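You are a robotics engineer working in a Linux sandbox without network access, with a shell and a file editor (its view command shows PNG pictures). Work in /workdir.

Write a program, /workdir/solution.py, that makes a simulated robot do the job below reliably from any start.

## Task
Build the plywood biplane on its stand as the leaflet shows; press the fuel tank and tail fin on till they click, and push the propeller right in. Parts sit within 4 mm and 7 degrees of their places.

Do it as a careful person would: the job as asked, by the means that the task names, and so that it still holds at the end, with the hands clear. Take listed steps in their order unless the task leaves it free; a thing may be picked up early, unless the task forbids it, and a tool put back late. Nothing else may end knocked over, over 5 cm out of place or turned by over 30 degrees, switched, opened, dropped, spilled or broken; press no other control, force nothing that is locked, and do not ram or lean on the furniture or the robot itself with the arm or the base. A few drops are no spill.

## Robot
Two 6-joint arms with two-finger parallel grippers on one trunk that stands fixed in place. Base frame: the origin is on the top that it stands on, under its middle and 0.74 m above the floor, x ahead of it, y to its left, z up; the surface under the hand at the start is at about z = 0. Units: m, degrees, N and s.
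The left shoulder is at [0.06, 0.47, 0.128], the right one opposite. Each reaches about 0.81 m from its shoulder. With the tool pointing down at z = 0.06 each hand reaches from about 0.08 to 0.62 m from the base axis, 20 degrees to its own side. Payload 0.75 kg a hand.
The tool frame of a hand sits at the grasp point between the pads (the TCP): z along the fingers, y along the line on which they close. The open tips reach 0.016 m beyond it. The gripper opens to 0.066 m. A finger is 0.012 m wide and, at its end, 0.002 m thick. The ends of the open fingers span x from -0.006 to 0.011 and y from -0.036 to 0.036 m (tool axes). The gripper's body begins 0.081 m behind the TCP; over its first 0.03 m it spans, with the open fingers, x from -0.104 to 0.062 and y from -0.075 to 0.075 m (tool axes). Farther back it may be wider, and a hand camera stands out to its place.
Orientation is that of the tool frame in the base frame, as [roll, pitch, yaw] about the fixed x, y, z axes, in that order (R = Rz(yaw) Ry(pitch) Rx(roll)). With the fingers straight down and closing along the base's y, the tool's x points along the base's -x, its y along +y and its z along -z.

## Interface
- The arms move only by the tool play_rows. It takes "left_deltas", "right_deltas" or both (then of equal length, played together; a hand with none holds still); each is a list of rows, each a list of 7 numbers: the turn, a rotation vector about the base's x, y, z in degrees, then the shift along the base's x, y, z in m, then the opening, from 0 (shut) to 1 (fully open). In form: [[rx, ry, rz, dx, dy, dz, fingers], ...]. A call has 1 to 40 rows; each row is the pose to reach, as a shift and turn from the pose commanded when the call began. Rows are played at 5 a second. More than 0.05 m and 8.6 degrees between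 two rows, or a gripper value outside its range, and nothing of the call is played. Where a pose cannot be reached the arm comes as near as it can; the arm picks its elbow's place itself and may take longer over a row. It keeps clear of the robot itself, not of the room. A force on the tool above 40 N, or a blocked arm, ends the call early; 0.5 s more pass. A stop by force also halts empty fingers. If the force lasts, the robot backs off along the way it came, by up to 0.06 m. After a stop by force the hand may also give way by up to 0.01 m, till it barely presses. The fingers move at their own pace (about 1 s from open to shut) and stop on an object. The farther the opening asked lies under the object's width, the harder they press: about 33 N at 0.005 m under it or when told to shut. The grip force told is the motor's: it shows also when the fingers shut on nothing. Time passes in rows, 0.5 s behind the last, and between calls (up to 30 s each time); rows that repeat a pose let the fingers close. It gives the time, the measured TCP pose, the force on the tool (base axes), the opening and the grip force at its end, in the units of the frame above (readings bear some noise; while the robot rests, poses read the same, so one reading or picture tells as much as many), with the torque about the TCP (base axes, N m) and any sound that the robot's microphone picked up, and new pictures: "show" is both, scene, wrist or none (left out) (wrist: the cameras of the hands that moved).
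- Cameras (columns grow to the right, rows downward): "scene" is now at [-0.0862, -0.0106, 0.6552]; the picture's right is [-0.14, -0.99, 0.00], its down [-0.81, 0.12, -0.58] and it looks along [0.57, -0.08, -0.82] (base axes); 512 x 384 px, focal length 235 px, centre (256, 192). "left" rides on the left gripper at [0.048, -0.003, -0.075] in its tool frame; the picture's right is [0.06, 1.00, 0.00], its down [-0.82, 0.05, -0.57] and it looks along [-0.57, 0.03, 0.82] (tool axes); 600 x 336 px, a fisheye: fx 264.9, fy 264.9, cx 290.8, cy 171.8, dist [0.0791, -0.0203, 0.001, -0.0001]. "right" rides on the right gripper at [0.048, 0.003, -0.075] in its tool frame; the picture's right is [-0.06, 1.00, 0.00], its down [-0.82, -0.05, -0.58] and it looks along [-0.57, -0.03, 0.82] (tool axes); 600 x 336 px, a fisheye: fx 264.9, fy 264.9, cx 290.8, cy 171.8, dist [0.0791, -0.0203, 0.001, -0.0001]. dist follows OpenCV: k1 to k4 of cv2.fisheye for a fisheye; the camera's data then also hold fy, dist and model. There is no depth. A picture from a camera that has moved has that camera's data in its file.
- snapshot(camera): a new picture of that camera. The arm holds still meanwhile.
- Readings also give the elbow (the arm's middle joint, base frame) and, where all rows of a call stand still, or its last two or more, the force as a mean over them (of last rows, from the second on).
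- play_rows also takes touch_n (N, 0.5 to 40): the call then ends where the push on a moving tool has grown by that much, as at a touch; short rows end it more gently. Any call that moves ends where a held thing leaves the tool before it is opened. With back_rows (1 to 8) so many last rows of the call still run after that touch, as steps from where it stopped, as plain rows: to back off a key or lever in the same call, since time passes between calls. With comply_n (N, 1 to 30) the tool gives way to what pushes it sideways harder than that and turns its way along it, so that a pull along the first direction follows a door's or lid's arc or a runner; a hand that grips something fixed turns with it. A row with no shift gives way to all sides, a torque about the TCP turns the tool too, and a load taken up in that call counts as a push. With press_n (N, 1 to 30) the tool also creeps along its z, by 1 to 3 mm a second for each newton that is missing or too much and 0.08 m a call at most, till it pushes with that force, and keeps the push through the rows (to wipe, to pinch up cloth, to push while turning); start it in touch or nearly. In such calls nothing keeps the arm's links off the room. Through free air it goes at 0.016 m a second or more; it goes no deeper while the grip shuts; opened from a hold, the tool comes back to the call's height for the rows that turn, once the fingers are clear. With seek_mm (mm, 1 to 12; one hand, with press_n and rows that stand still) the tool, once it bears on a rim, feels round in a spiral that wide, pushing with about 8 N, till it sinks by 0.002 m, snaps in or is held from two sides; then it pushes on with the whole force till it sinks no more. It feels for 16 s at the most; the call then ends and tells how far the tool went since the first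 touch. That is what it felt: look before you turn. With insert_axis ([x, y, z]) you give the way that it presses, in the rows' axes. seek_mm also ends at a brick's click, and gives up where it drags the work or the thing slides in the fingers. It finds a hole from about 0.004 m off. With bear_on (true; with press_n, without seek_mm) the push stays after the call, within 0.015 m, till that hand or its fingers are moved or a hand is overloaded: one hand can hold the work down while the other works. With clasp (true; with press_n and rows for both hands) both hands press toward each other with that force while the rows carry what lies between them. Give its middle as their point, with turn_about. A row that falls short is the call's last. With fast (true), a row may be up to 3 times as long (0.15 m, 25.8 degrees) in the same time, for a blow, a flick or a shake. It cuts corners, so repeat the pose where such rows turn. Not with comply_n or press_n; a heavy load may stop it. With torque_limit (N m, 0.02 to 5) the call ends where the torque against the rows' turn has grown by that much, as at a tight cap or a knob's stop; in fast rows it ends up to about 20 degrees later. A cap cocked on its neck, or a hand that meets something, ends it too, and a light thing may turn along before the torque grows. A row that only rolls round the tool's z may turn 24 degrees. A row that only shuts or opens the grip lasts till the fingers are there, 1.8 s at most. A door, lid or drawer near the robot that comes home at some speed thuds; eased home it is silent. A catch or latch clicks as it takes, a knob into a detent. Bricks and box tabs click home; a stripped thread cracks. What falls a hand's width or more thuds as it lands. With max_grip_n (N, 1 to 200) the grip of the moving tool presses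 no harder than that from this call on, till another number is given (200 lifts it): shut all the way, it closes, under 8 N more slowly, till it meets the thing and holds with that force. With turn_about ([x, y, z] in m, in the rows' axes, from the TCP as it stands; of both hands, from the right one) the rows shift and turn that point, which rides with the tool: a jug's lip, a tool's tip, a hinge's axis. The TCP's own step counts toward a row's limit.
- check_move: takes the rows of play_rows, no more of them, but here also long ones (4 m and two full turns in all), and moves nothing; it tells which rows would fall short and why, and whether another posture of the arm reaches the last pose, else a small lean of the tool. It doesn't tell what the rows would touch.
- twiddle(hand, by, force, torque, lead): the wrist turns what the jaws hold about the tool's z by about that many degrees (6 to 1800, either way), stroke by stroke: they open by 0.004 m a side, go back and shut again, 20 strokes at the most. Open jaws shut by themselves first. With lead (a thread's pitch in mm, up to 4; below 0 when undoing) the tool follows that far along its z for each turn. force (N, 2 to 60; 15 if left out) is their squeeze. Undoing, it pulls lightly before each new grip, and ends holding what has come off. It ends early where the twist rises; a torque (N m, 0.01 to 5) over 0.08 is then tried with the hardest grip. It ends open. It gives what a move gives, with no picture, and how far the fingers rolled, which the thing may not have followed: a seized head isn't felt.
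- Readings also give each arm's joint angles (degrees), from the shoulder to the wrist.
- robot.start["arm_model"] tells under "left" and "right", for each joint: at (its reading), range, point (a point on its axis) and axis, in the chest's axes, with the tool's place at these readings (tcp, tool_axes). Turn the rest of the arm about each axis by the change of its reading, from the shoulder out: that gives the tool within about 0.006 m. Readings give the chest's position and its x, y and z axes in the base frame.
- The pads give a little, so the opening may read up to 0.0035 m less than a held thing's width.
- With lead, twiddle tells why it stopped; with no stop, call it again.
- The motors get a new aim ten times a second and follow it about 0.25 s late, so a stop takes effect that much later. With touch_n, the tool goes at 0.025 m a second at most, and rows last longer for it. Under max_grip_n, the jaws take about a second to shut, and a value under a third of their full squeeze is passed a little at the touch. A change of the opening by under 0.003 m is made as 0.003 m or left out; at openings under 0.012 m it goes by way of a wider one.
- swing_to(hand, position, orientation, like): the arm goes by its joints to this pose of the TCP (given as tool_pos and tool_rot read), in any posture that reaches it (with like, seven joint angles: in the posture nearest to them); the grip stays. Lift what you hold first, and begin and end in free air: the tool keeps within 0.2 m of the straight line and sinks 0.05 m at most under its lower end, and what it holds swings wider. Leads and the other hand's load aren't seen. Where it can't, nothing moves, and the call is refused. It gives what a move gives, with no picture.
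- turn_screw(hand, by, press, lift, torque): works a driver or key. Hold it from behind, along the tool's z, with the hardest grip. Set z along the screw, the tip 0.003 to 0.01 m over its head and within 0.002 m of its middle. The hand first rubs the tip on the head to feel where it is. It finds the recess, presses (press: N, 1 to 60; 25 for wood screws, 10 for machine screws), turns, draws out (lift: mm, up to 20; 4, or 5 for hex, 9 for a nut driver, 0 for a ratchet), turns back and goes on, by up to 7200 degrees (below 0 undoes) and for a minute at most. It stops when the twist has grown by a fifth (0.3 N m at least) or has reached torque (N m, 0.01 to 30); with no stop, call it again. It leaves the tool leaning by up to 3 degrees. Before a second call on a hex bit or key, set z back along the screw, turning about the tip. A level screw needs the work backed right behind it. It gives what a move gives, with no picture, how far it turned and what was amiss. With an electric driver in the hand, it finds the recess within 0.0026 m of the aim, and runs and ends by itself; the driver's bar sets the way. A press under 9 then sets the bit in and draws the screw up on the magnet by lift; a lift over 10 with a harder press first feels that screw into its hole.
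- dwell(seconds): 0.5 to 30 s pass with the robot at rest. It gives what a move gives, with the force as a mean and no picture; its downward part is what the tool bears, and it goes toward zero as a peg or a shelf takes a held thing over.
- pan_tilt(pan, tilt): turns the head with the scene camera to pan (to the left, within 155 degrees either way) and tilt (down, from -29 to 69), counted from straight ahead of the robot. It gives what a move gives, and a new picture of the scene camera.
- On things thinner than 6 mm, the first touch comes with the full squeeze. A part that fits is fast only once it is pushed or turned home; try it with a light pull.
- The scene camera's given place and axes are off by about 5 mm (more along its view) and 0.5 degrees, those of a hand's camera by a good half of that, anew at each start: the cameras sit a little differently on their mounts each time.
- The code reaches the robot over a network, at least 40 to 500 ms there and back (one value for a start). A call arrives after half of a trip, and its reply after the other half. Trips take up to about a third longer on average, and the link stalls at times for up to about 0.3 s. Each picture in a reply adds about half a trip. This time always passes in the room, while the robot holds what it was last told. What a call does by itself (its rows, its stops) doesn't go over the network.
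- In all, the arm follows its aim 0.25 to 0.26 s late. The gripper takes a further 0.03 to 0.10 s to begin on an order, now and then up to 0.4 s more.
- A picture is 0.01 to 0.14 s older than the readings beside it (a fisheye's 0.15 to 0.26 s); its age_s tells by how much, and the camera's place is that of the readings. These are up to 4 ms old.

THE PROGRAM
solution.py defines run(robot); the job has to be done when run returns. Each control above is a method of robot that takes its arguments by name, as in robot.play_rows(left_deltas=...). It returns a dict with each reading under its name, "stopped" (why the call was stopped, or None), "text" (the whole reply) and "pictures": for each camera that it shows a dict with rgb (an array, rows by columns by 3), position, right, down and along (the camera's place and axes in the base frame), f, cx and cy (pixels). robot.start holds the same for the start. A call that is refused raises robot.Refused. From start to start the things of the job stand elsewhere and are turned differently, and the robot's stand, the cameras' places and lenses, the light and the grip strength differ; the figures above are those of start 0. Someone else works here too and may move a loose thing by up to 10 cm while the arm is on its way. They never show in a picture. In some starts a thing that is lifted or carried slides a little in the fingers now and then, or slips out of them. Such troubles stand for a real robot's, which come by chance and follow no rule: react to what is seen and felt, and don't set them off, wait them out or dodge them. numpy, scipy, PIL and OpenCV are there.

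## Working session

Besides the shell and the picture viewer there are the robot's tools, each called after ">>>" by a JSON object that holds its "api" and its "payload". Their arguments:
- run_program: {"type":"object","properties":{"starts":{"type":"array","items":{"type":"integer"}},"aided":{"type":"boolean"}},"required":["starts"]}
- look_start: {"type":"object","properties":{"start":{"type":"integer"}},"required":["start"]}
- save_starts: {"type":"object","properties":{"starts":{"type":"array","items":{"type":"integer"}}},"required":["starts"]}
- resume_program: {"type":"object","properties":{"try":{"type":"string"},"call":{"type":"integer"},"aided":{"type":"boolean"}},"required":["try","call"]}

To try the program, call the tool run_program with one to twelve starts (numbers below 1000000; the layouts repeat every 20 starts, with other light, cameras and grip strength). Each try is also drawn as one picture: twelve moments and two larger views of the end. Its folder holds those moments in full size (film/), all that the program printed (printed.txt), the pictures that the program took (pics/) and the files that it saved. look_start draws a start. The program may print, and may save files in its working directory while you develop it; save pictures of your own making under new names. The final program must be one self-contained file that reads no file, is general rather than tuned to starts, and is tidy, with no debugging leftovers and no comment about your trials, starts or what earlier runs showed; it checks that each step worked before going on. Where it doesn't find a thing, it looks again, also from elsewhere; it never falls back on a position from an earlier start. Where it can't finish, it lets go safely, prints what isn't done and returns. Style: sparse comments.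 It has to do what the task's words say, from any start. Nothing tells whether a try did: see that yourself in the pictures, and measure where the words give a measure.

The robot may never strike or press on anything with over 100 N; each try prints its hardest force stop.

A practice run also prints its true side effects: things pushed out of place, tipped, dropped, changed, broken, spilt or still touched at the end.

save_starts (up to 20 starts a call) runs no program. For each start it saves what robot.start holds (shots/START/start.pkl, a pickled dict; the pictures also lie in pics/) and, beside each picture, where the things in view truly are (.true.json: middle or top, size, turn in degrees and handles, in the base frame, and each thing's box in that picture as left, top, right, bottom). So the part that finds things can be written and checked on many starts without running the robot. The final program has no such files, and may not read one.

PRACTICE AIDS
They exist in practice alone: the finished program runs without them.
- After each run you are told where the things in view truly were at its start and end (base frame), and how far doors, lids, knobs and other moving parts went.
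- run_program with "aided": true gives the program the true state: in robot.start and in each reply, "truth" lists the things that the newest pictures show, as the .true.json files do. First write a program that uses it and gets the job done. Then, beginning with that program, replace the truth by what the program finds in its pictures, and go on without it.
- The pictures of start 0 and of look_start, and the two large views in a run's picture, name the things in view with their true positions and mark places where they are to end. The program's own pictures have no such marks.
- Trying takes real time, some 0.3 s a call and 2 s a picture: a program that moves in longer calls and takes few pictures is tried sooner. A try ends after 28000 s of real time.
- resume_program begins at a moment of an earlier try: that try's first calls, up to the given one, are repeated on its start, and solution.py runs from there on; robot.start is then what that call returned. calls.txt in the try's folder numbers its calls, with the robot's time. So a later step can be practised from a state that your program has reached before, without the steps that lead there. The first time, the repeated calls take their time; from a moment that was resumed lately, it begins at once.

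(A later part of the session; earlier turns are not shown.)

```bash
cd /workdir; cat src/e_arm.py src/f_rig.py
```

```text
from d_world import *
# ---------------------------------------------------------------- arms

OFFSET = np.array([.8, .5, .5, 1.2, 1., 4.]) * DEG
YIELD = np.array([.001, .06, .08, .4, .4, .001]) * DEG
PLAY = np.array([.08, .07, .1, .2, .2, .3]) * DEG


class Arm(Thing):
    """An arm, with what its joints are off by: always, under their load, and just now."""

    def __init__(self, world, side, reply):
        self.side, self.error, self.q, self.held, self.grip, self.looks = side, np.zeros(18), None, None, None, 0
        super().__init__(world, side, None, np.diag(np.r_[OFFSET, YIELD, PLAY] ** 2))
        self.read(reply)
        self.camera = Camera(world, 'camera', inv(self.tool) @ Camera.stated(reply['pictures'][side]), spread(2.5, .35), self)

    def read(self, reply):
        self.tool = pose(Rotation.from_euler('xyz', reply[self.side + '_tool_rot'], degrees=True).as_matrix(), reply[self.side + '_tool_pos'])
        self.width, self.force = reply[self.side + '_width'], np.array(reply[self.side + '_contact_force'])
        q, P = ik(self.side, self.tool), self.world.cov
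        if self.q is not None:
            keep, k = np.exp(-abs(q - self.q) / (4 * DEG) - norm(q - self.q) / (30 * DEG)), np.arange(12, 18) + self.at.start
            self.error[12:] *= keep
            P[k] *= keep[:, None]
            P[:, k] *= keep
            P[k, k] += (1 - keep ** 2) * PLAY ** 2
        self.q, self.load = q, gravity_torques(self.side, q)
        self.correct(0)

    def correct(self, x):
        self.error += x
        self.bias = self.error[:6] + self.error[6:12] * self.load + self.error[12:]
        self.T, self.points, self.axes = chain(self.side, self.q + self.bias)

    def jacobian(self):
        J, joints = np.zeros((6, len(self.world.cov))), np.c_[np.cross(self.points, self.axes), self.axes].T
        J[:, self.at] = np.c_[joints, joints * self.load, joints]
        return J

    def bodies(self):
        return hand(self.T, self.width)

    def empty(self):
        return self.held is None or self.width < self.grip.width - 4.5 * MM

    def marks(self, camera):
        return self.bodies()[:2] if camera is self.camera and self.looks < 3 and self.width > .06 else []


def hand(T, width):
    return [(FINGERS[0], shifted(T, T[:3, 1] * width / 2)), (FINGERS[1], shifted(T, -T[:3, 1] * width / 2)), (PALM, T)]
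from e_arm import *
# ---------------------------------------------------------------- moving

WIDEST, FRONT = .066, .65
SAG = np.array([0, -.145, -.15, 0, 0, 0]) * DEG
FRICTION = np.array([.3, .6, .5, .25, .25, .35]) * DEG
STIFFNESS = np.array([43, 170, 170, 40, 30, 11])
SIGNS = np.array(np.meshgrid(1, *[[1, -1]] * 5)).reshape(6, -1).T
PARKED = np.array([28, -8, 97, 0, 91, 28]) * DEG
POLE = Shape(Hull([(x - .4 * z * .3, y, z) for x, y in disc(52, 8, 0) for z in (0, 600)], 'grey'), step=30 * MM)
FOOT = Shape(Prism('z', 0, 22, [disc(108, 8, 0)], 'dark', 'dark', True), Prism('z', 0, 190, [disc(72, 8, 0)], 'dark', 'dark', True), step=30 * MM)
FEET = [(FOOT, pose(p=s * [1, 1, 0])) for s in SHOULDER.values()]
FIXTURES = FEET + [(POLE, pose())]


def limbs(side, q):
    """Centres of balls, 45 mm in radius, along the arm."""
    T, points, _ = chain(side, q)
    u = np.linspace(0, 1, 7)[:, None]
    return np.vstack([points[1] + (points[2] - points[1]) * u[3:], points[2] + (points[3] - points[2]) * u[1:], points[3] + T[:3, 2] * .05])


def reachable(q, slack=0.):
    return bool((q > LOWEST - slack).all() and (q < HIGHEST + slack).all())


class Rig:
    def __init__(self, robot):
        self.robot, self.world, self.wall, self.clicks = robot, World(), .545, 0
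        self.arms = [Arm(self.world, side, robot.start) for side in ('left', 'right')]
        self.stated = Camera.stated(robot.start['pictures']['scene'])
        self.head = Camera(self.world, 'head', self.stated, spread(5, .5))
        for arm in self.arms:
            arm.command, arm.opening, arm.trim = None, arm.width, np.zeros(6)

    def other(self, arm):
        return self.arms[arm is self.arms[0]]

    def call(self, control, **arguments):
        reply = getattr(self.robot, control)(**arguments)
        for arm in self.arms:
            if arm.side + '_tool_pos' in reply:
                arm.read(reply)
        self.clicks += 'click' in reply['text'].lower()
        return reply

    def look(self, arm, *focus):
        picture = Picture(self.call('snapshot', camera=arm.side)['pictures'][arm.side], arm.camera)
        self.world.observe(picture, focus)
        arm.looks += arm.seen
        return picture

    def look_round(self, pan, tilt):
        data = self.call('pan_tilt', pan=pan, tilt=tilt)['pictures']['scene']
        self.head.T, self.stated = Camera.stated(data) @ inv(self.stated) @ self.head.T, Camera.stated(data)
        self.head.loosen(spread(1.5, .2))
        picture = Picture(data, self.head)
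        self.world.observe(picture)
        return picture

    def aim(self, arm, q):
        """The joint angles to command so that the arm truly comes to rest at q."""
        load = gravity_torques(arm.side, q)
        return q - arm.error[:6] - arm.error[6:12] * load - arm.error[12:] + SAG * load + arm.trim

    def anchor(self, arm):
        """The arm's command; if that isn't known, it gets one where it stands."""
        if arm.command is None:
            T = fk(arm.side, self.aim(arm, arm.q + arm.bias))
            self.call('swing_to', hand=arm.side, position=T[:3, 3].tolist(),
                      orientation=Rotation.from_matrix(T[:3, :3]).as_euler('xyz', degrees=True).tolist())
            arm.command = T
        return arm.command

    def play(self, moves):
        """Commands each arm's list of poses in turn."""
        rows, last = [], [self.anchor(arm) for arm in moves]
        for poses in zip(*moves.values()):
            steps = [between(A, B) for A, B in zip(last, poses)]
            n = int(max(max(norm(d[:3]) / .048, norm(d[3:]) / (8.3 * DEG)) for d in steps)) + 1
            rows += [[nudged(A, d * (k + 1) / n) for A, d in zip(last, steps)] for k in range(n)]
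            last = poses
        for k in range(0, len(rows), 40):
            deltas = {}
            for arm, poses in zip(moves, zip(*rows[k:k + 40])):
                steps = np.array([between(arm.command, T) for T in poses])
                deltas[arm.side + '_deltas'] = np.c_[steps[:, 3:] / DEG, steps[:, :3], [arm.opening / WIDEST] * len(poses)].tolist()
                arm.command = poses[-1]
            reply = self.call('play_rows', **deltas, show='none')
            if reply['stopped'] or any('out of reach' in key for key in reply):
                for arm in moves:
                    arm.command = arm.tool if reply['stopped'] else None
                raise Trouble('a move ended early: %s' % (reply['stopped'] or 'out of reach'))

    def fingers(self, arm, opening):
        arm.opening = min(opening, WIDEST)
        for _ in range(3 * (abs(arm.width - arm.opening) > 1.5 * MM)):
            width = arm.width
            self.play({arm: [self.anchor(arm)] * 3})
            if abs(arm.width - arm.opening) < 1.5 * MM or abs(arm.width - width) < .3 * MM:
                break

    def commands(self, arm, poses, point=PAD, pushes=None, tail=6):
        """Commands that lead the tool through true poses, with a point of it pushing with the given forces.

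        Moving joints are led by their friction, and the others are shaken by as much so that they don't stick.
        """
        last, rows, n = arm.q + arm.bias, [], len(poses) + tail
        for k in range(n):
            i = min(k, len(poses) - 1)
            q = ik(arm.side, poses[i])
            T, points, axes = chain(arm.side, q)
            J = np.cross(axes, apply(T, point) - points)
            if k == 0:
                signs = SIGNS[norm((SIGNS * FRICTION) @ J, axis=1).argmin()]
            moving, last = np.clip((q - last) / (.5 * FRICTION), -1, 1), q
            shake = 1.2 * signs * (-1) ** (k // 2) * min(1, (n - 1 - k) / max(tail / 2, 1))
            strain = 0 if pushes is None else J @ pushes[i] / STIFFNESS
            rows.append(fk(arm.side, self.aim(arm, q) + strain + FRICTION * (.7 * moving + (1 - abs(moving)) * shake)))
        return rows

    def follow(self, arm, poses, point=PAD, pushes=None, tail=6):
        self.play({arm: self.commands(arm, poses, point, pushes, tail)})

    def glide(self, arm, T, speed=.025, tail=2):
        start, d = arm.pose(), between(arm.pose(), T)
        n = int(max(norm(d[:3]), norm(d[3:]) * .1) / speed * 5) + 1
        self.follow(arm, [nudged(start, d * (k + 1) / n) for k in range(n)], tail=tail)

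    def settle(self, arm, T, tolerance, point=PAD, tries=3):
        """Comes to rest with a point of the tool within the tolerance, if it can."""
        for _ in range(tries):
            self.glide(arm, T, tail=10)
            arm.trim = np.clip(arm.trim + .2 * (ik(arm.side, T) - arm.q - arm.bias), -.4 * DEG, .4 * DEG)
            if norm(apply(arm.pose(), point) - apply(T, point)) < tolerance:
                break

    def room(self, arm, q, obstacles, limit, width=None, load=None, partner=None):
        """The least gap, up to the limit, between an arm with its load and all else."""
        T, balls = fk(arm.side, q), limbs(arm.side, q)
        own = hand(T, arm.width if width is None else width) + ([(load[0], T @ load[1])] if load else [])
        corners = np.vstack([apply(B, s.corners) for s, B in own])
        far = np.maximum(corners.max(0), balls.max(0) + .045)
        limit = min(limit, corners[:, 2].min(), balls[:, 2].min() - .045, 4 * (self.wall - far[1]), FRONT - far[0])
        if partner is not None:
            its = limbs(self.other(arm).side, partner)
            limit = min(limit, norm(balls[:, None] - its, axis=2).min() - .09, norm(corners[:, None] - its, axis=2).min() - .045)
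        for shape, B in obstacles:
            if shape.hi[2] > .1 or shape is PALM:
                limit = min(limit, shape.nearest(apply(inv(B), balls), limit + .045) - .045)
        return gap(own, obstacles + FIXTURES, limit)

    def route(self, arm, goal):
        """Joint angles from here to the goal that keep clear of everything."""
        other = self.other(arm)
        obstacles, load = self.world.bodies(arm, arm.held), arm.held and (arm.held.shape, arm.held.T)
        start = arm.q + arm.bias

        def room(q, limit):
            return self.room(arm, q, obstacles, limit, load=load, partner=other.q)

        def steps(a, b):
            d = between(fk(arm.side, a), fk(arm.side, b))
            n = int(max(norm(d[:3]) / .02, abs(b - a).max() / (4 * DEG))) + 1
            return [a + (b - a) * (k + 1) / n for k in range(n)]

        ends = [(fk(arm.side, q), room(q, .02)) for q in (start, goal)]

        def free(path, margin):
            for k in np.random.default_rng(0).permutation(len(path)):
                T = fk(arm.side, path[k])
                need = min(margin, *(g - 2 * MM + 6 * margin * max(norm(between(E, T) * [1, 1, 1, .1, .1, .1]) - .025, 0) for E, g in ends))
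                if room(path[k], need + MM) < need:
                    return False
            return True

        def away(q, up, back):
            moved = ik(arm.side, shifted(fk(arm.side, q) @ pose(p=-back * Z), up * Z))
            return moved if reachable(moved) and abs(moved - q).max() < 50 * DEG else q - np.array([0, 2.2, -.7, 0, 0, 0]) * (up + back)

        rng = np.random.default_rng(1)
        steps_off = [(0, 0), (.03, 0), (0, .04), (.07, 0), (.04, .06), (.12, 0), (.08, .1), (.19, 0)]
        plans = [[away(start, *a), away(goal, *b)] for a, b in sorted(((a, b) for a in steps_off for b in steps_off), key=np.sum)]
        for _ in range(80):
            via = np.clip((start + goal) / 2 + rng.normal(size=6) * [.3, .3, .4, .3, .4, .7] - [0, .3, 0, 0, 0, 0], LOWEST, HIGHEST)
            plans.append([away(start, *rng.uniform(0, .08, 2)), via, away(goal, *rng.uniform(0, .08, 2))])
        for margin in (.025, .012, .004):
            for vias in plans:
                nodes = [start, *vias, goal]
                path = [q for a, b in zip(nodes, nodes[1:]) for q in steps(a, b)]
                if all(reachable(q, 8 * DEG) for q in vias) and free(path, margin):
                    return path
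        raise Trouble('no free way for the %s arm' % arm.side)

    def travel(self, arm, T):
        path = self.route(arm, ik(arm.side, T))
        rows = path[:3] + path[3:-4:2] + path[3:][-4:] + path[-1:] * 2
        self.play({arm: [fk(arm.side, self.aim(arm, q)) for q in rows]})

    def park(self, arm):
        q = PARKED * (1 if arm.side == 'right' else [-1, 1, 1, 1, 1, -1])
        if abs(arm.q + arm.bias - q).max() > 6 * DEG:
            self.travel(arm, fk(arm.side, q))
```

```bash
cd /workdir; cat src/g_plan.py
```

```text
from f_rig import *
# ---------------------------------------------------------------- grips

class Part:
    """Where a part goes on the stand, on what, and how; and where it can be gripped.

    Its mouth is the middle of the joint's leading face, of the given size; it slides on by its depth.
    A site is (axis along which the fingers close, width, middle, cost of fitting the part with that grip).
    Its spot is (point, axes along which the fingertips may be open, opening) for pressing it down.
    """

    def __init__(self, place, on, depth, mouth, size, male, spot, sites, alike=(pose(),), axes=np.eye(3)):
        self.place, self.depth, self.size = pose(p=np.array(place) * MM), depth * MM, np.array(size) * MM
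        self.mouth, self.on, self.male, self.sites, self.alike = pose(axes, np.array(mouth) * MM), on, male, sites, alike
        self.out, self.spot = axes[:, 2], spot


def wing_sites(chord):
    return [(Y, chord, (x, 0, z), abs(x) / 20 + abs(z - 3) / 4) for x in (0, -25, 25, -55, 55) for z in (.7, 3, 5.3)]


def likes(height=None, ends=True):
    """The turns that leave a part looking the same: end for end, and upside down."""
    return [A @ B for A in (pose(), pose(rz(np.pi)))[:1 + ends] for B in [pose()] + ([pose(ry(np.pi), height * MM * Z)] if height else [])]


PARTS = {
    'undercarriage': Part((0, -26, 8), 'stand', 12, (0, 0, 0), (24, 6), True, ((0, 0, 71), (X, Y), 0),
                          [(X, 6, (0, 0, 60), 0), (Y, 20, (0, 0, 60), .5), (X, 30, (0, 0, 49), .3), (Y, 36, (0, 0, 49), .3),
                           (Y, 6, (0, 0, 20), 1), (Y, 6, (23, 0, 30), 2), (Y, 6, (-23, 0, 30), 2)], likes()),
    'lower wing': Part((0, -26, 60), 'undercarriage', 19, (0, 0, 0), (6, 19), False, ((0, 0, 6), (X,), 18), wing_sites(42), likes(6)),
    'fuselage': Part((0, 2.9, 66), 'undercarriage', 13, (0, -28.9, 0), (6, 19), False, ((0, 9, 25.7), (X, Y), 0),
                     [(X, 18.5, (0, y, z), abs(y + 25) / 25) for y, z in ((-62, 22), (-29, 24), (-10, 22), (10, 17), (35, 20))] + [(X, 6, (0, -28.9, 46), .7)]),
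    'strut': Part((78, -26, 60), 'lower wing', 6, (0, 0, 0), (6, 25), True, ((0, 0, 64), (Y,), 0),
                  [(X, 6, (0, 0, 54), .5), (Y, 36, (0, 0, 52), .3), (X, 6, (0, 0, 32), 0), (Y, 36, (0, 0, 12), .3), (X, 6, (0, 0, 10), 3)], likes(64)),
    'upper wing': Part((0, -26, 118), 'fuselage', 18, (0, 0, 0), (6, 19), False, ((0, 0, 6), (X,), 22), wing_sites(48), likes(6)),
    'tank': Part((0, -26, 124), 'fuselage', 12, (0, 0, 0), (6, 19), False, ((0, 0, 12.8), (Y,), 26),
                 [(X, 20, (0, y, z), abs(y) / 9) for y in (0, -9, 9) for z in (4.3, 8.5)] + [(Y, 36, (0, 0, z), .3) for z in (4.3, 8.5)]
                 + [(Z, 12.8, (0, y, 6.4), 9) for y in (-12, 12)], likes(12.8)),
    'tailplane': Part((0, 71, 91.7), 'fuselage', 18, (0, 0, 0), (6, 15), False, ((0, 0, 6), (X,), 16),
                      [(Y, 34, (0, 0, z), 0) for z in (.7, 5.3)] + [(Z, 6, (x, 9, 3), 3) for x in (-28, 28)], likes(6, False)),
    'fin': Part((0, 72.2, 97.7), 'fuselage', 12, (0, -1.2, 0), (6, 15), False, ((0, 5.5, 41.8), (Y,), 0),
                [(X, 6, (0, 2, 21.5), 0), (Y, 28, (0, -1.2, 8.5), .3), (X, 16, (0, -1.2, 8.5), .3), (X, 6, (0, 7, 33), 1)]),
    'propeller': Part((0, -75, 75), 'fuselage', 22, (0, 17, 10), (5, 5), True, None,
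                      [(Y, 6, (x, -8.5, 10), abs(x) / 12 - 1.5) for x in (-19, 19, -32, 32)] + [(Z, 16, (x, -8.5, 10), 1) for x in (-22, 22)]
                      + [(Z, 15, (0, -12.5, 10), 1)], likes(20, False), rx(np.pi / 2)),
}
SNAPPING = 'tank', 'fin'


class Grip:
    """A pose of the tool in a part's frame."""

    def __init__(self, T, width, cost):
        self.T, self.width, self.cost = T, width, cost
        self.opening = min(width + 16 * MM, WIDEST)


def backed(T, distance):
    return T @ pose(p=-distance * Z)


@functools.cache
def grips(name):
    found = []
    for axis, width, middle, cost in PARTS[name].sites:
        for angle in np.arange(-165, 181, 15):
            approach = turn(axis * angle * DEG) @ (X if axis is Z else -Z)
            for side in (axis, -axis):
                R = np.c_[np.cross(side, approach), side, approach]
                grip = Grip(pose(R, np.array(middle) * MM - R @ PAD), width * MM, cost)
                hands = hand(grip.T, grip.width + 5 * MM) + hand(backed(grip.T, 12 * MM), grip.opening)[:2]
                if gap(hands, [(SHAPES[name], pose())], 2 * MM) >= 1.5 * MM:
                    found.append(grip)
    return found


def awkwardness(q):
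    a = q / DEG
    return (max(55 - a[2], 0) / 25) ** 2 + (max(a[2] - 140, 0) / 20) ** 2 + (a[3] / 130) ** 2 + (max(35 - a[4], a[4] - 105, 0) / 18) ** 2 + (a[5] / 160) ** 4


def strain(arm, poses):
    """How awkward these poses are, one after the other; infinite if the arm can't take them."""
    qs = np.array([ik(arm.side, T) for T in poses])
    if not reachable(qs) or np.ptp(qs, axis=0).max() > 60 * DEG:
        return np.inf
    return max(awkwardness(q) for q in qs)


def tilted(part, corner, amount):
    """The part's pose, in its own frame, with one corner of the joint leading."""
    angles = np.where(part.size < 10 * MM, 10, 6) * corner * amount * DEG * (.7 if part is PARTS['upper wing'] else 1)
    pivot = part.mouth @ pose(p=np.r_[corner * part.size / 2, 0])
    return pivot @ pose(turn([-angles[1], angles[0], 0])) @ inv(pivot)


CORNERS = np.array([(1, 1), (-1, -1), (1, -1), (-1, 1)])


class Planner:
    """Chooses arms and grips that take a part from where it is to its place."""

    def __init__(self, rig, thing, goal):
        self.rig, self.thing, self.goal, self.part = rig, thing, goal, PARTS[thing.name]
        self.obstacles, self.slack = rig.world.bodies(thing, *rig.arms), 2.5 * MM * (thing.parent in rig.arms)

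    def cramp(self, arm, poses, width, least):
        room = .008
        for T in poses:
            room = self.rig.room(arm, ik(arm.side, T), self.obstacles, room, width)
            if room < least - self.slack:
                return np.inf
        return (1 - room / .008) ** 2 * 2

    def picking(self, arm, grip):
        T = self.thing.pose() @ grip.T
        cost = strain(arm, [T, backed(T, .05), shifted(T, .04 * Z)]) * .6 + (1 + T[2, 2]) * 1.5
        if cost == np.inf or T[2, 2] > .05:
            return np.inf
        return cost + self.cramp(arm, [T, backed(T, .02), backed(T, .05)], grip.opening, 1.2 * MM)

    def corners(self, arm, grip, goal):
        entry = goal @ pose(p=self.part.out * self.part.depth)
        found = []
        for corner in CORNERS:
            T = entry @ tilted(self.part, corner, 1) @ grip.T
            cost = strain(arm, [T, goal @ grip.T, shifted(T, goal[:3, :3] @ self.part.out * .02)])
            if cost < np.inf:
                found.append((cost + self.cramp(arm, [T], grip.width, 2 * MM), corner))
        return sorted((f for f in found if f[0] < np.inf), key=lambda f: f[0])

    def seating(self, arm, grip, alike):
        """The cost of fitting the part with this grip, turned as one of its likes."""
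        T = self.goal @ alike @ grip.T
        if T[2, 2] > .05 or strain(arm, [T, backed(T, .04)]) == np.inf:
            return np.inf
        middle = apply(alike @ grip.T, PAD) - self.part.mouth[:3, 3]
        cost = grip.cost + (1 + T[2, 2]) * 3 + 2 * (alike[2, 2] < 0)
        cost += self.cramp(arm, [T], grip.width + 5 * MM, .5 * MM)
        cost += cost < np.inf and self.cramp(arm, [backed(T, .015), backed(T, .04)], grip.width + 10 * MM, 2 * MM)
        corners = self.corners(arm, Grip(alike @ grip.T, grip.width, 0), self.goal) if cost < np.inf else []
        return cost + corners[0][0] + .2 * (4 - len(corners)) if corners else np.inf

    def best_seating(self, arm, grip):
        return min(((self.seating(arm, grip, alike), alike) for alike in self.part.alike), key=lambda s: s[0])

    @staticmethod
    def apart(first, second):
        """Whether two hands can hold the part together, and come and go."""
        a, b = first.T, second.T
        if a[:3, 2] @ b[:3, 2] > .5:
            return False
        holding = hand(a, first.width), hand(b, second.width)
        moving = [hand(g.T, g.width + .012) + hand(backed(g.T, .02), g.width + .012) for g in (first, second)]
        return all(gap(x, y, .006) >= .005 for x, y in ((moving[0], holding[1]), (moving[1], holding[0])))

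    def meeting(self, giver, first, second):
        """A pose of the part at which one hand can pass it to the other."""
        taker, rng = self.rig.other(giver), np.random.default_rng(0)
        across = unit(first.T[:3, 2] - second.T[:3, 2]) * (1 if giver.side == 'right' else -1)
        base = turn(unit(np.cross(across, Y)) * np.arccos(np.clip(across @ Y, -1, 1)))
        middle, options = (first.T[:3, 3] + second.T[:3, 3]) / 2, []
        for _ in range(500):
            R = turn(rng.normal(size=3) * .35) @ ry(rng.uniform(-np.pi, np.pi)) @ base
            spot = rng.uniform([.12, -.25, .07], [.42, .25, .26])
            H = pose(R, spot - R @ middle)
            cost = strain(giver, [H @ first.T, backed(H @ first.T, .04)])
            cost += cost < np.inf and strain(taker, [H @ second.T, backed(H @ second.T, .05)])
            if cost < np.inf:
                options.append((cost * .5 + spot[2] * 6 + 1.5 * np.exp(-(norm(spot[:2] - self.goal[:2, 3]) / .13) ** 2), H))
        for cost, H in sorted(options, key=lambda o: o[0])[:60]:
            qs = [ik(giver.side, H @ first.T), ik(taker.side, H @ second.T)]
            if all(self.rig.room(arm, ik(arm.side, T), self.obstacles, .021, WIDEST, load, q) > .02 for arm, T, load, q in (
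                    (giver, H @ first.T, (self.thing.shape, inv(first.T)), None), (giver, backed(H @ first.T, .05), None, qs[1]),
                    (taker, H @ second.T, None, None), (taker, backed(H @ second.T, .05), None, qs[0]))):
                return cost, H
        return np.inf, None

    def plan(self, avoid=()):
        """A list of (arm, grip, where the part is when that grip is taken)."""
        holder = self.thing.parent if self.thing.parent in self.rig.arms else None
        options = [(arm, grip) for arm in self.rig.arms for grip in grips(self.thing.name)]
        if holder:
            starts = [(0, holder, Grip(inv(self.thing.T), holder.grip.width, holder.grip.cost))]
        else:
            starts = [(self.picking(arm, grip) + avoid.count((arm, grip)), arm, grip) for arm, grip in options]
        starts = sorted((s for s in starts if s[0] < np.inf), key=lambda s: s[0])
        plans = [(cost + self.best_seating(arm, grip)[0], [(arm, grip, None)]) for cost, arm, grip in starts]
        best = min(plans, key=lambda p: p[0], default=(np.inf, None))
        if best[0] > 7 and starts:
            ends = sorted(((self.best_seating(arm, grip)[0], arm, grip) for arm, grip in options), key=lambda e: e[0])
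            ends = [e for e in ends if e[0] < np.inf]
            pairs = sorted(((a[0] + b[0] + 3, a, b) for a in starts for b in ends if a[1] is not b[1]), key=lambda p: p[0])
            tried = 0
            for cost, (_, giver, first), (_, taker, second) in pairs[:1500]:
                if cost + 1.5 > best[0] or tried > 25:
                    break
                if self.apart(first, second):
                    tried += 1
                    extra, H = self.meeting(giver, first, second)
                    if cost + extra < best[0]:
                        best = cost + extra, [(giver, first, None), (taker, second, H)]
            if best[0] == np.inf:
                best = self.there_and_back(starts, ends)
        if best[0] == np.inf:
            raise Trouble('no way to bring the %s to its place' % self.thing.name)
        self.cost = best[0]
        return best[1]

    def there_and_back(self, starts, ends):
        tried = 0
        for _, arm, first in starts[:8]:
            for second in sorted(grips(self.thing.name), key=lambda g: g.T[:3, 2] @ first.T[:3, 2]):
                if tried < 40 and self.apart(first, second):
                    for _, _, third in itertools.islice((e for e in ends[:80] if e[1] is arm and self.apart(second, e[2])), 2):
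                        tried += 1
                        there, back = self.meeting(arm, first, second), self.meeting(self.rig.other(arm), second, third)
                        if there[0] + back[0] < np.inf:
                            return 20, [(arm, first, None), (self.rig.other(arm), second, there[1]), (arm, third, back[1])]
        return np.inf, None
```

```bash
cd /workdir; cat src/h_find.py
```

```text
from g_plan import *
# ---------------------------------------------------------------- finding things

STEPS = ['undercarriage', 'lower wing', 'fuselage', 'strut', 'strut', 'upper wing', 'tank', 'tailplane', 'fin', 'propeller']
HEAD_POSES = [(0, 55), (12, 62), (-25, 50), (25, 50)]
SIGHT = unit(np.array([-.36, 0, .93]))
ANY_WAY = [unit(np.array(v, float)) for v in itertools.product((-1, 0, 1), repeat=3) if any(v)]


def holder(name, x, y, z, yaw=0):
    return name, pose(rz(yaw * DEG), np.array([x, y, z]) * MM)


HOLDERS = {'wing board': [holder('upper wing', 0, 68, 25), holder('lower wing', 0, -5, 25), holder('tailplane', -72, -76, 25)],
           'fuselage board': [holder('strut', 16.5, -46, 4), holder('strut', 54.5, -46, 4), holder('propeller', 90.5, -30, 33, 90),
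                              holder('fuselage', -15.4, 52, 16, -90), holder('undercarriage', -66, -48, 4)]}


def upright(up):
    return rx(np.pi) if up @ Z < -.99 else turn(unit(np.cross(up, Z)) * np.arccos(up @ Z))


@functools.cache
def rests(name):
    """The ways up, in its own axes, in which a part can lie on a level top."""
    shape = SHAPES[name]
    points = np.random.default_rng(0).uniform(shape.lo, shape.hi, (4000, 3))
    middle = points[np.min([piece.distance(points) for piece in shape.pieces], 0) < 0].mean(0)
    hull, found = ConvexHull(shape.corners), []
    normals, heights = hull.equations[:, :3], -hull.equations @ np.r_[middle, 1]
    for k in np.argsort(heights):
        rise = heights - heights[k] * (normals @ normals[k])
        if rise.min() > -1e-5 and (rise > .012 * MM)[normals @ normals[k] < .9999].all() and all(-normals[k] @ up < .9 for up in found):
            found.append(-normals[k])
    return found


class Search:
    """Where a picture differs from what is known, and how a missing thing would explain that."""

    def __init__(self, picture, world):
        self.picture, self.world, self.cargo = picture, world, []
        self.cost = np.minimum(picture.table[Picture.index(picture.image)], 7).astype(np.float32)
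        self.update()

    def laden(self, name, T):
        return [(SHAPES[name], T)] + [(shape, T @ B) for shape, B in self.cargo]

    def update(self):
        self.view, self.known = self.picture.camera.pose(), self.world.bodies() + FEET
        (w, h), eye = self.picture.size, self.view[:3, 3]
        uv = np.stack(np.meshgrid(np.arange(1., w + 1, 3), np.arange(1., h + 1, 3)), -1)
        rays = self.picture.rays(uv).reshape(-1, 3) @ self.view[:3, :3].T
        far, body, _, material, _ = cast(self.known, eye, rays)
        self.ground = (eye + rays * far[:, None]).reshape(*uv.shape[:2], 3)
        valid = ((self.ground[..., :2] > self.world.mat[0]) & (self.ground[..., :2] < self.world.mat[1])).all(-1) & self.picture.within(uv, 0)
        low = np.array([s.hi[2] < .1 and s not in (*FINGERS, PALM) for s, _ in self.known] + [True])[body]
        valid &= (norm(self.ground, axis=-1) > .06) & (low & (far < (1.2 if self.picture.lens is None else .42))).reshape(valid.shape)

        def full(mask):
            return np.kron(mask.reshape(valid.shape).astype(np.uint8), np.ones((3, 3), np.uint8))[:h, :w]

        usual = np.full((h, w), 7, np.float32)
        for m in np.unique(material):
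            usual = np.where(cv2.dilate(full(material == m), np.ones((5, 5))), np.minimum(usual, self.cost[..., m]), usual)
        self.evidence = usual[..., None] - self.cost - .7
        # On a grey board a white thing shows by its edges alone.
        light, size = np.log(self.picture.image.mean(2) + 8), 5 if self.picture.lens is None else 15
        board = cv2.erode(full(material == GREY), np.ones((5 + size // 3,) * 2))
        busy = (abs(cv2.GaussianBlur(light, (0, 0), .8) - cv2.GaussianBlur(light, (0, 0), 1.8)) > .014) * board
        busy = cv2.morphologyEx(busy, cv2.MORPH_CLOSE, cv2.getStructuringElement(cv2.MORPH_ELLIPSE, (size, size)))
        bright = light > cv2.GaussianBlur(light * board, (0, 0), 3 * size) / (cv2.GaussianBlur(board * 1., (0, 0), 3 * size) + 1e-6) + .13
        self.evidence[..., WHITE] = np.where(board, cv2.erode(busy, np.ones((2, 2))) * (2.7 + 3 * bright) - 1, self.evidence[..., WHITE])
        self.evidence *= full(valid)[..., None]

    def blobs(self, shape):
        main = [m for m in shape.materials if MATERIALS[m] not in ('dark', 'edge')]
        worth = (self.evidence[..., shape.materials].max(-1) > 1.5).astype(np.uint8)
        count, labels, boxes, middles = cv2.connectedComponentsWithStats(cv2.morphologyEx(worth, cv2.MORPH_CLOSE, np.ones((3, 3))))
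        strength = np.maximum(self.evidence[..., main].max(-1).ravel() - 1.5, 0)
        total, mass = np.bincount(labels.ravel(), strength > 0, count), np.bincount(labels.ravel(), strength, count)
        found = []
        for k in np.argsort(-mass[1:])[:12] + 1:
            u, v = middles[k].astype(int) // 3
            point = self.ground[v, u]
            share = total[k] * (norm(point - self.view[:3, 3]) / self.picture.f) ** 2 / shape.area
            if share > .03 and point[0] < .55 and point[2] < .15:
                found.append((abs(np.log(share / .5)) - np.log(mass[k] / total[k]), point, boxes[k, :4]))
        return [f[1:] for f in sorted(found, key=lambda f: f[0])[:4]]

    def guesses(self, name, point, box, ups):
        """Slides the thing's silhouettes over one blob."""
        shape, eye, half = SHAPES[name], self.view[:3, 3], 14 if name in PARTS else 22
        ahead = unit(point - eye)
        right = unit(np.cross(ahead, self.view[:3, 1]))
        axes = np.array([right, np.cross(ahead, right), ahead])
        pitch = shape.radius / half / (norm(point - eye) - .02)
        reach = half + int(min(max(box[2:]) / 2 / self.picture.f / pitch, 50)) + 3

        def fan(n):
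            d = np.stack([*np.meshgrid(*[np.arange(-n, n + 1) * pitch] * 2), np.ones((2 * n + 1,) * 2)], -1) @ axes
            return d / norm(d, axis=-1, keepdims=True)

        wide, narrow = fan(reach), fan(half).reshape(-1, 3)
        uv = self.picture.project(wide @ self.view[:3, :3]).astype(np.float32)
        blur = max(pitch * self.picture.f * .4, .3)
        maps = {m: cv2.remap(cv2.GaussianBlur(self.evidence[..., m], (0, 0), blur), uv[..., 0], uv[..., 1], cv2.INTER_LINEAR)
                for s, _ in self.laden(name, pose()) for m in s.materials}
        found = []
        for up in ups:
            for yaw in np.arange(0, 360, 20 if shape.radius < .04 else 10):
                R = rz(yaw * DEG) @ upright(up)
                height = shape.mid @ R[2] + (point[2] - (shape.corners @ R[2]).min() if name in PARTS else 0)

                def placed(d):
                    return pose(R, eye + d * (height - eye[2]) / min(d[2], -.05) - R @ shape.mid)

                _, body, _, material, _ = cast(self.laden(name, placed(ahead)), eye, narrow, floor=False)
                material = np.where(body >= 0, material, -1).reshape(2 * half + 1, -1)
                score = sum(cv2.matchTemplate(maps[m], (material == m).astype(np.float32), cv2.TM_CCORR) for m in maps)
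                v, u = np.unravel_index(score.argmax(), score.shape)
                found.append((score[v, u] * (pitch * self.picture.f) ** 2, placed(wide[v + half, u + half])))
        return found

    def agreement(self, name, T, rays=3000):
        """The evidence under the thing's silhouette, in all and on average, and how much of it is in view."""
        own = self.laden(name, T)
        uv = self.picture.project(apply(inv(self.view) @ T, SHAPES[name].skin))
        lo, hi = np.maximum(uv.min(0), 0), np.minimum(uv.max(0), self.picture.size - 1)
        step = max(1, np.sqrt(np.prod(np.maximum(hi - lo, 0)) / rays))
        grid = np.stack(np.meshgrid(np.arange(lo[0], hi[0], step), np.arange(lo[1], hi[1], step)), -1).reshape(-1, 2).round()
        _, body, _, material, _ = cast(own + self.known, self.view[:3, 3], self.picture.rays(grid) @ self.view[:3, :3].T)
        mine = (body >= 0) & (body < len(own))
        u, v = grid[mine].astype(int).T
        evidence = self.evidence[v, u, material[mine]].sum()
        return evidence * step ** 2, evidence / max(len(u), 1), self.picture.within(uv, 0).mean()

    def candidates(self, name, ups, hunches=()):
        shape, tried, results = SHAPES[name], [], []
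        guesses = [g for point, box in self.blobs(shape) for g in self.guesses(name, point, box, ups)]
        guesses = sorted(guesses + [(self.agreement(name, T, 500)[0] * 1.3, T) for T in hunches], key=lambda g: -g[0])
        for score, T in guesses[:150]:
            corners = np.vstack([apply(B, s.corners) for s, B in self.laden(name, T)])
            if score <= max(.4 * guesses[0][0], 0) or len(tried) >= (10 if max([0] + [r[0] for r in results]) > .8 else 30):
                break
            if any(norm(corners[::2, None] - other, axis=2).min(1).max() < min(.3 * shape.radius, .025) for other in tried):
                continue
            tried.append(corners)
            free = np.array([1, 1, 1] if name in PARTS else [.02, .02, 1])
            for k in (1, .4):
                centre = apply(T, shape.mid)
                cov = spread(free[::-1].clip(None, 1)[[0, 0, 2]] * shape.radius * 70 * k, free * min(.3 / shape.radius + 2, 13) * k)
                ray = unit(centre - self.view[:3, 3])
                cov[:3, :3] += np.outer(ray, ray) * (.012 * k * free[0]) ** 2
                fit = Fit(self.picture, self.laden(name, T), self.known, centre, cov)
                T = nudged(pose(p=centre), fit.motion) @ pose(p=-centre) @ T
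                if fit.support < .25:
                    break
            results.append((fit.support, *self.agreement(name, T), T, fit))
        return results


class Finder:
    """Keeps track of the things of the job."""

    def __init__(self, rig):
        self.rig, self.world = rig, rig.world
        self.furniture = {name: self.missing(name) for name in ('stand', 'wing board', 'fuselage board', 'leaflet')}
        self.parts = [self.missing(name) for name in STEPS]

    def missing(self, name):
        thing = Thing(self.world, name, pose(), spread(1, 1))
        thing.found = False
        return thing

    def identify(self, thing, search, ups, hunches=(), least=.55):
        """Takes the best fitting of the search's candidates for the thing, if one is good enough."""
        search.cargo = [(p.shape, inv(thing.pose()) @ p.pose()) for p in self.parts if p.found and p.on(thing)]
        if not thing.T[:3, 3].any():
            search.cargo = [(SHAPES[name], T) for name, T in HOLDERS.get(thing.name, [])[:3]]
        found = [c for c in search.candidates(thing.name, ups, hunches)
                 if c[0] > least and c[2] > .3 and c[3] > .6 and -.015 < apply(c[4], thing.shape.corners)[:, 2].min() < .15]
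        if not found:
            return False
        *_, T, fit = max(found, key=lambda c: c[0] ** 2 * c[1])
        thing.reset(T, spread(30, 20) if thing in self.parts else spread(np.array([30, 30, .1]), np.array([.1, .1, 10])))
        thing.found = thing.seen = True
        G = self.world.relation(thing, search.picture.camera, thing.centre())
        self.world.constrain(G, np.zeros(6), np.linalg.inv(fit.information / 4 + np.linalg.inv(spread(15, 10))))
        search.update()
        return True

    def fill(self, board):
        """Supposes that the parts which are still missing are in the board's holders."""
        supposed = []
        for name, T in HOLDERS.get(board.name, []):
            thing = next((p for p in self.parts if p.name == name and not p.found), None)
            if thing and gap([(thing.shape, board.pose() @ T)], [b for p in self.parts for b in p.bodies()], MM) >= MM:
                thing.reset(T, spread(np.array([1, 1, .4]), np.array([.5, .5, .8])), board)
                thing.found = True
                supposed.append(thing)
        return supposed

    def find_furniture(self, picture):
        lost = [t for t in self.furniture.values() if not t.seen and (t.name != 'leaflet' or not t.found)]
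        before = [(t.found, t.T) for t in lost]
        for thing in lost:
            thing.found = False
        search = Search(picture, self.world) if lost else None
        for thing, (found, T) in zip(lost, before):
            if thing.name == 'leaflet':
                self.identify(thing, search, [], [pose(rz(a * DEG), (x, y, 0)) for x in np.arange(.47, .67, .03)
                                                  for y in np.arange(-.24, .25, .04) for a in (-105, -90, -75)])
            elif self.identify(thing, search, [Z], [T] * found):
                if not found and self.fill(thing):
                    search.update()
            else:
                thing.found = found

    def measure_mat(self, picture):
        """The wall on the left stands no nearer than the mat's edge."""
        search = Search(picture, self.world)
        mat = cv2.morphologyEx((search.cost[1::3, 1::3, MAT] < 3).astype(np.uint8), cv2.MORPH_OPEN, np.ones((2, 2)))
        ground = search.ground[:mat.shape[0], :mat.shape[1]][mat > 0]
        ground = ground[(ground[:, 0] > .15) & (ground[:, 0] < .6) & (abs(ground[:, 1]) < .9) & (ground[:, 2] < MM)]
        if len(ground) > 300:
            right, left = np.percentile(ground[:, 1], [.5, 99.5])
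            self.rig.wall, self.world.mat[:, 1] = max(self.rig.wall, left - .01), (min(right + .01, -.5), max(left - .02, .5))

    def survey(self):
        rig = self.rig
        for arm in rig.arms:
            self.world.observe(Picture(rig.robot.start['pictures'][arm.side], arm.camera))
        self.find_furniture(Picture(rig.robot.start['pictures']['scene'], rig.head))
        for pan, tilt in HEAD_POSES:
            self.clear_view()
            picture = rig.look_round(pan, tilt)
            self.find_furniture(picture)
            self.measure_mat(picture)
            if all(t.found for t in self.furniture.values()):
                break
        for name in ('fuselage board', 'wing board', 'stand'):
            board = self.furniture[name]
            if not board.found:
                raise Trouble('the %s is not to be seen' % name)
            held = [p for p in self.parts if p.parent is board]
            self.inspect(board, *held, distance=.25)
            for part in held:
                part.found = part.seen
        for part in self.parts:
            if not part.found:
                self.search(part)

    def clear_view(self):
        for arm in self.rig.arms:
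            self.rig.park(arm)

    def viewpoint(self, points, distance, arms, visited, thing=None):
        """An arm, and a pose from which its camera has a good view of the points."""
        rig, options, centre = self.rig, [], points.mean(0)
        for arm in arms:
            eye = arm.camera.T[:3, 3]
            for yaw, lean in itertools.product(range(0, 360, 15), (0, 15, 30, 45)):
                R = rz(yaw * DEG) @ DOWN @ ry(-lean * DEG)
                T = pose(R, centre - R @ (eye + SIGHT * distance))
                cost = strain(arm, [T]) * .7 + abs(lean - 15) / 40 + norm(ik(arm.side, T) - arm.q) * .3
                options.append((cost + sum(3 * np.exp(-(norm(apply(T, eye) - v) / distance * 1.5) ** 2) for v in visited), arm, T))
        best, others = (np.inf, None, None), self.world.bodies(thing, *rig.arms)
        for cost, arm, T in sorted(options, key=lambda o: o[0]):
            if cost >= best[0]:
                break
            eye = apply(T, arm.camera.T[:3, 3])
            far = norm(points - eye, axis=1)
            cost += 4 * (cast(others, eye, (points - eye) / far[:, None])[0] < far - 3 * MM).mean()
            if cost < best[0] and rig.room(arm, ik(arm.side, T), others + (thing.bodies() if thing else []), .021, WIDEST) > .02:
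                best = cost, arm, T
        if best[1] is None:
            raise Trouble('no place to look from')
        return best[1:]

    def go_and_see(self, points, distance, visited, thing=None):
        rig = self.rig
        arm, T = self.viewpoint(points, distance, [a for a in rig.arms if not a.held], visited, thing)
        rig.park(rig.other(arm))
        rig.travel(arm, T)
        rig.fingers(arm, WIDEST)
        visited.append(arm.camera.pose()[:3, 3])
        return arm

    def inspect(self, thing, *others, distance=.17, visited=None):
        """Looks closely at a thing where it is thought to be."""
        arm = self.go_and_see(apply(thing.pose(), thing.shape.skin[::5]), distance, [] if visited is None else visited, thing)
        return self.rig.look(arm, thing, *others)

    def rest(self, thing):
        """A loose part touches what is under it."""
        points = apply(thing.pose(), thing.shape.corners)
        under = [b for t in self.furniture.values() for b in t.bodies()]
        height = np.min([points[:, 2]] + [s.pieces[0].distance(apply(inv(T), points)) for s, T in under], 0)
        if abs(height.min()) < 8 * MM:
            G = about(-points[height.argmin()])[2:3] @ thing.jacobian()
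            self.world.constrain(G, -height.min(keepdims=True), np.eye(1) * (.7 * MM) ** 2)
            up = max((thing.pose()[:3, :3] @ up for up in rests(thing.name)), key=lambda up: up[2])
            if up[2] > np.cos(10 * DEG) and gap(thing.bodies(), self.world.bodies(thing), 3 * MM) > 2 * MM:
                self.world.constrain(thing.jacobian()[3:5], np.cross(up, Z)[:2], np.eye(2) * (.7 * DEG) ** 2)

    def recognise(self, thing, picture, visited):
        """Searches a close picture for a part, and confirms it from another side."""
        search = Search(picture, self.world)
        if not (self.identify(thing, search, rests(thing.name), least=.7) or self.identify(thing, search, ANY_WAY, least=.5)):
            return False
        self.rest(thing)
        for _ in range(3):
            picture = self.inspect(thing, distance=.11 + thing.shape.radius, visited=visited)
            if thing.seen and thing.fit.support > .65:
                self.rest(thing)
                return True
            thing.found = False
            if not self.identify(thing, Search(picture, self.world), rests(thing.name) + ANY_WAY, [thing.pose()], .5):
                break
        thing.found = False
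        return False

    def look_over(self):
        self.clear_view()
        for pan, tilt in HEAD_POSES:
            self.find_furniture(self.rig.look_round(pan, tilt))
            if all(t.seen for t in self.furniture.values() if t.name != 'leaflet'):
                break

    def locate(self, thing):
        """Looks for a part where it was, then there again if what it lay on has been moved, then all over."""
        for _ in range(thing.found * (1 + (thing.parent is not None))):
            self.inspect(thing)
            if thing.seen:
                return
            if thing.parent is not None:
                self.look_over()
        self.search(thing)

    def search(self, thing):
        """Finds a part: where the head sees something of its colour, or else by going over the table."""
        last, visited = thing.centre() if thing.T[:3, 3].any() else self.furniture['wing board'].centre(), []
        thing.found = False
        for pan, tilt in HEAD_POSES[:2]:
            self.clear_view()
            picture = self.rig.look_round(pan, tilt)
            self.find_furniture(picture)
            for point, _ in Search(picture, self.world).blobs(thing.shape)[:3]:
                if self.search_at(thing, point, visited):
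                    return
        for point in sorted(np.array(list(itertools.product((.12, .27, .42), np.arange(-.52, .5, .165), [0]))), key=lambda p: norm(p - last)):
            if self.search_at(thing, point, visited):
                return
        raise Trouble('the %s is not to be found' % thing.name)

    def search_at(self, thing, point, visited):
        try:
            arm = self.go_and_see(np.array([point + .01 * Z]), .21, visited)
            return self.recognise(thing, self.rig.look(arm), visited)
        except Trouble:
            thing.found = False
            return False
```

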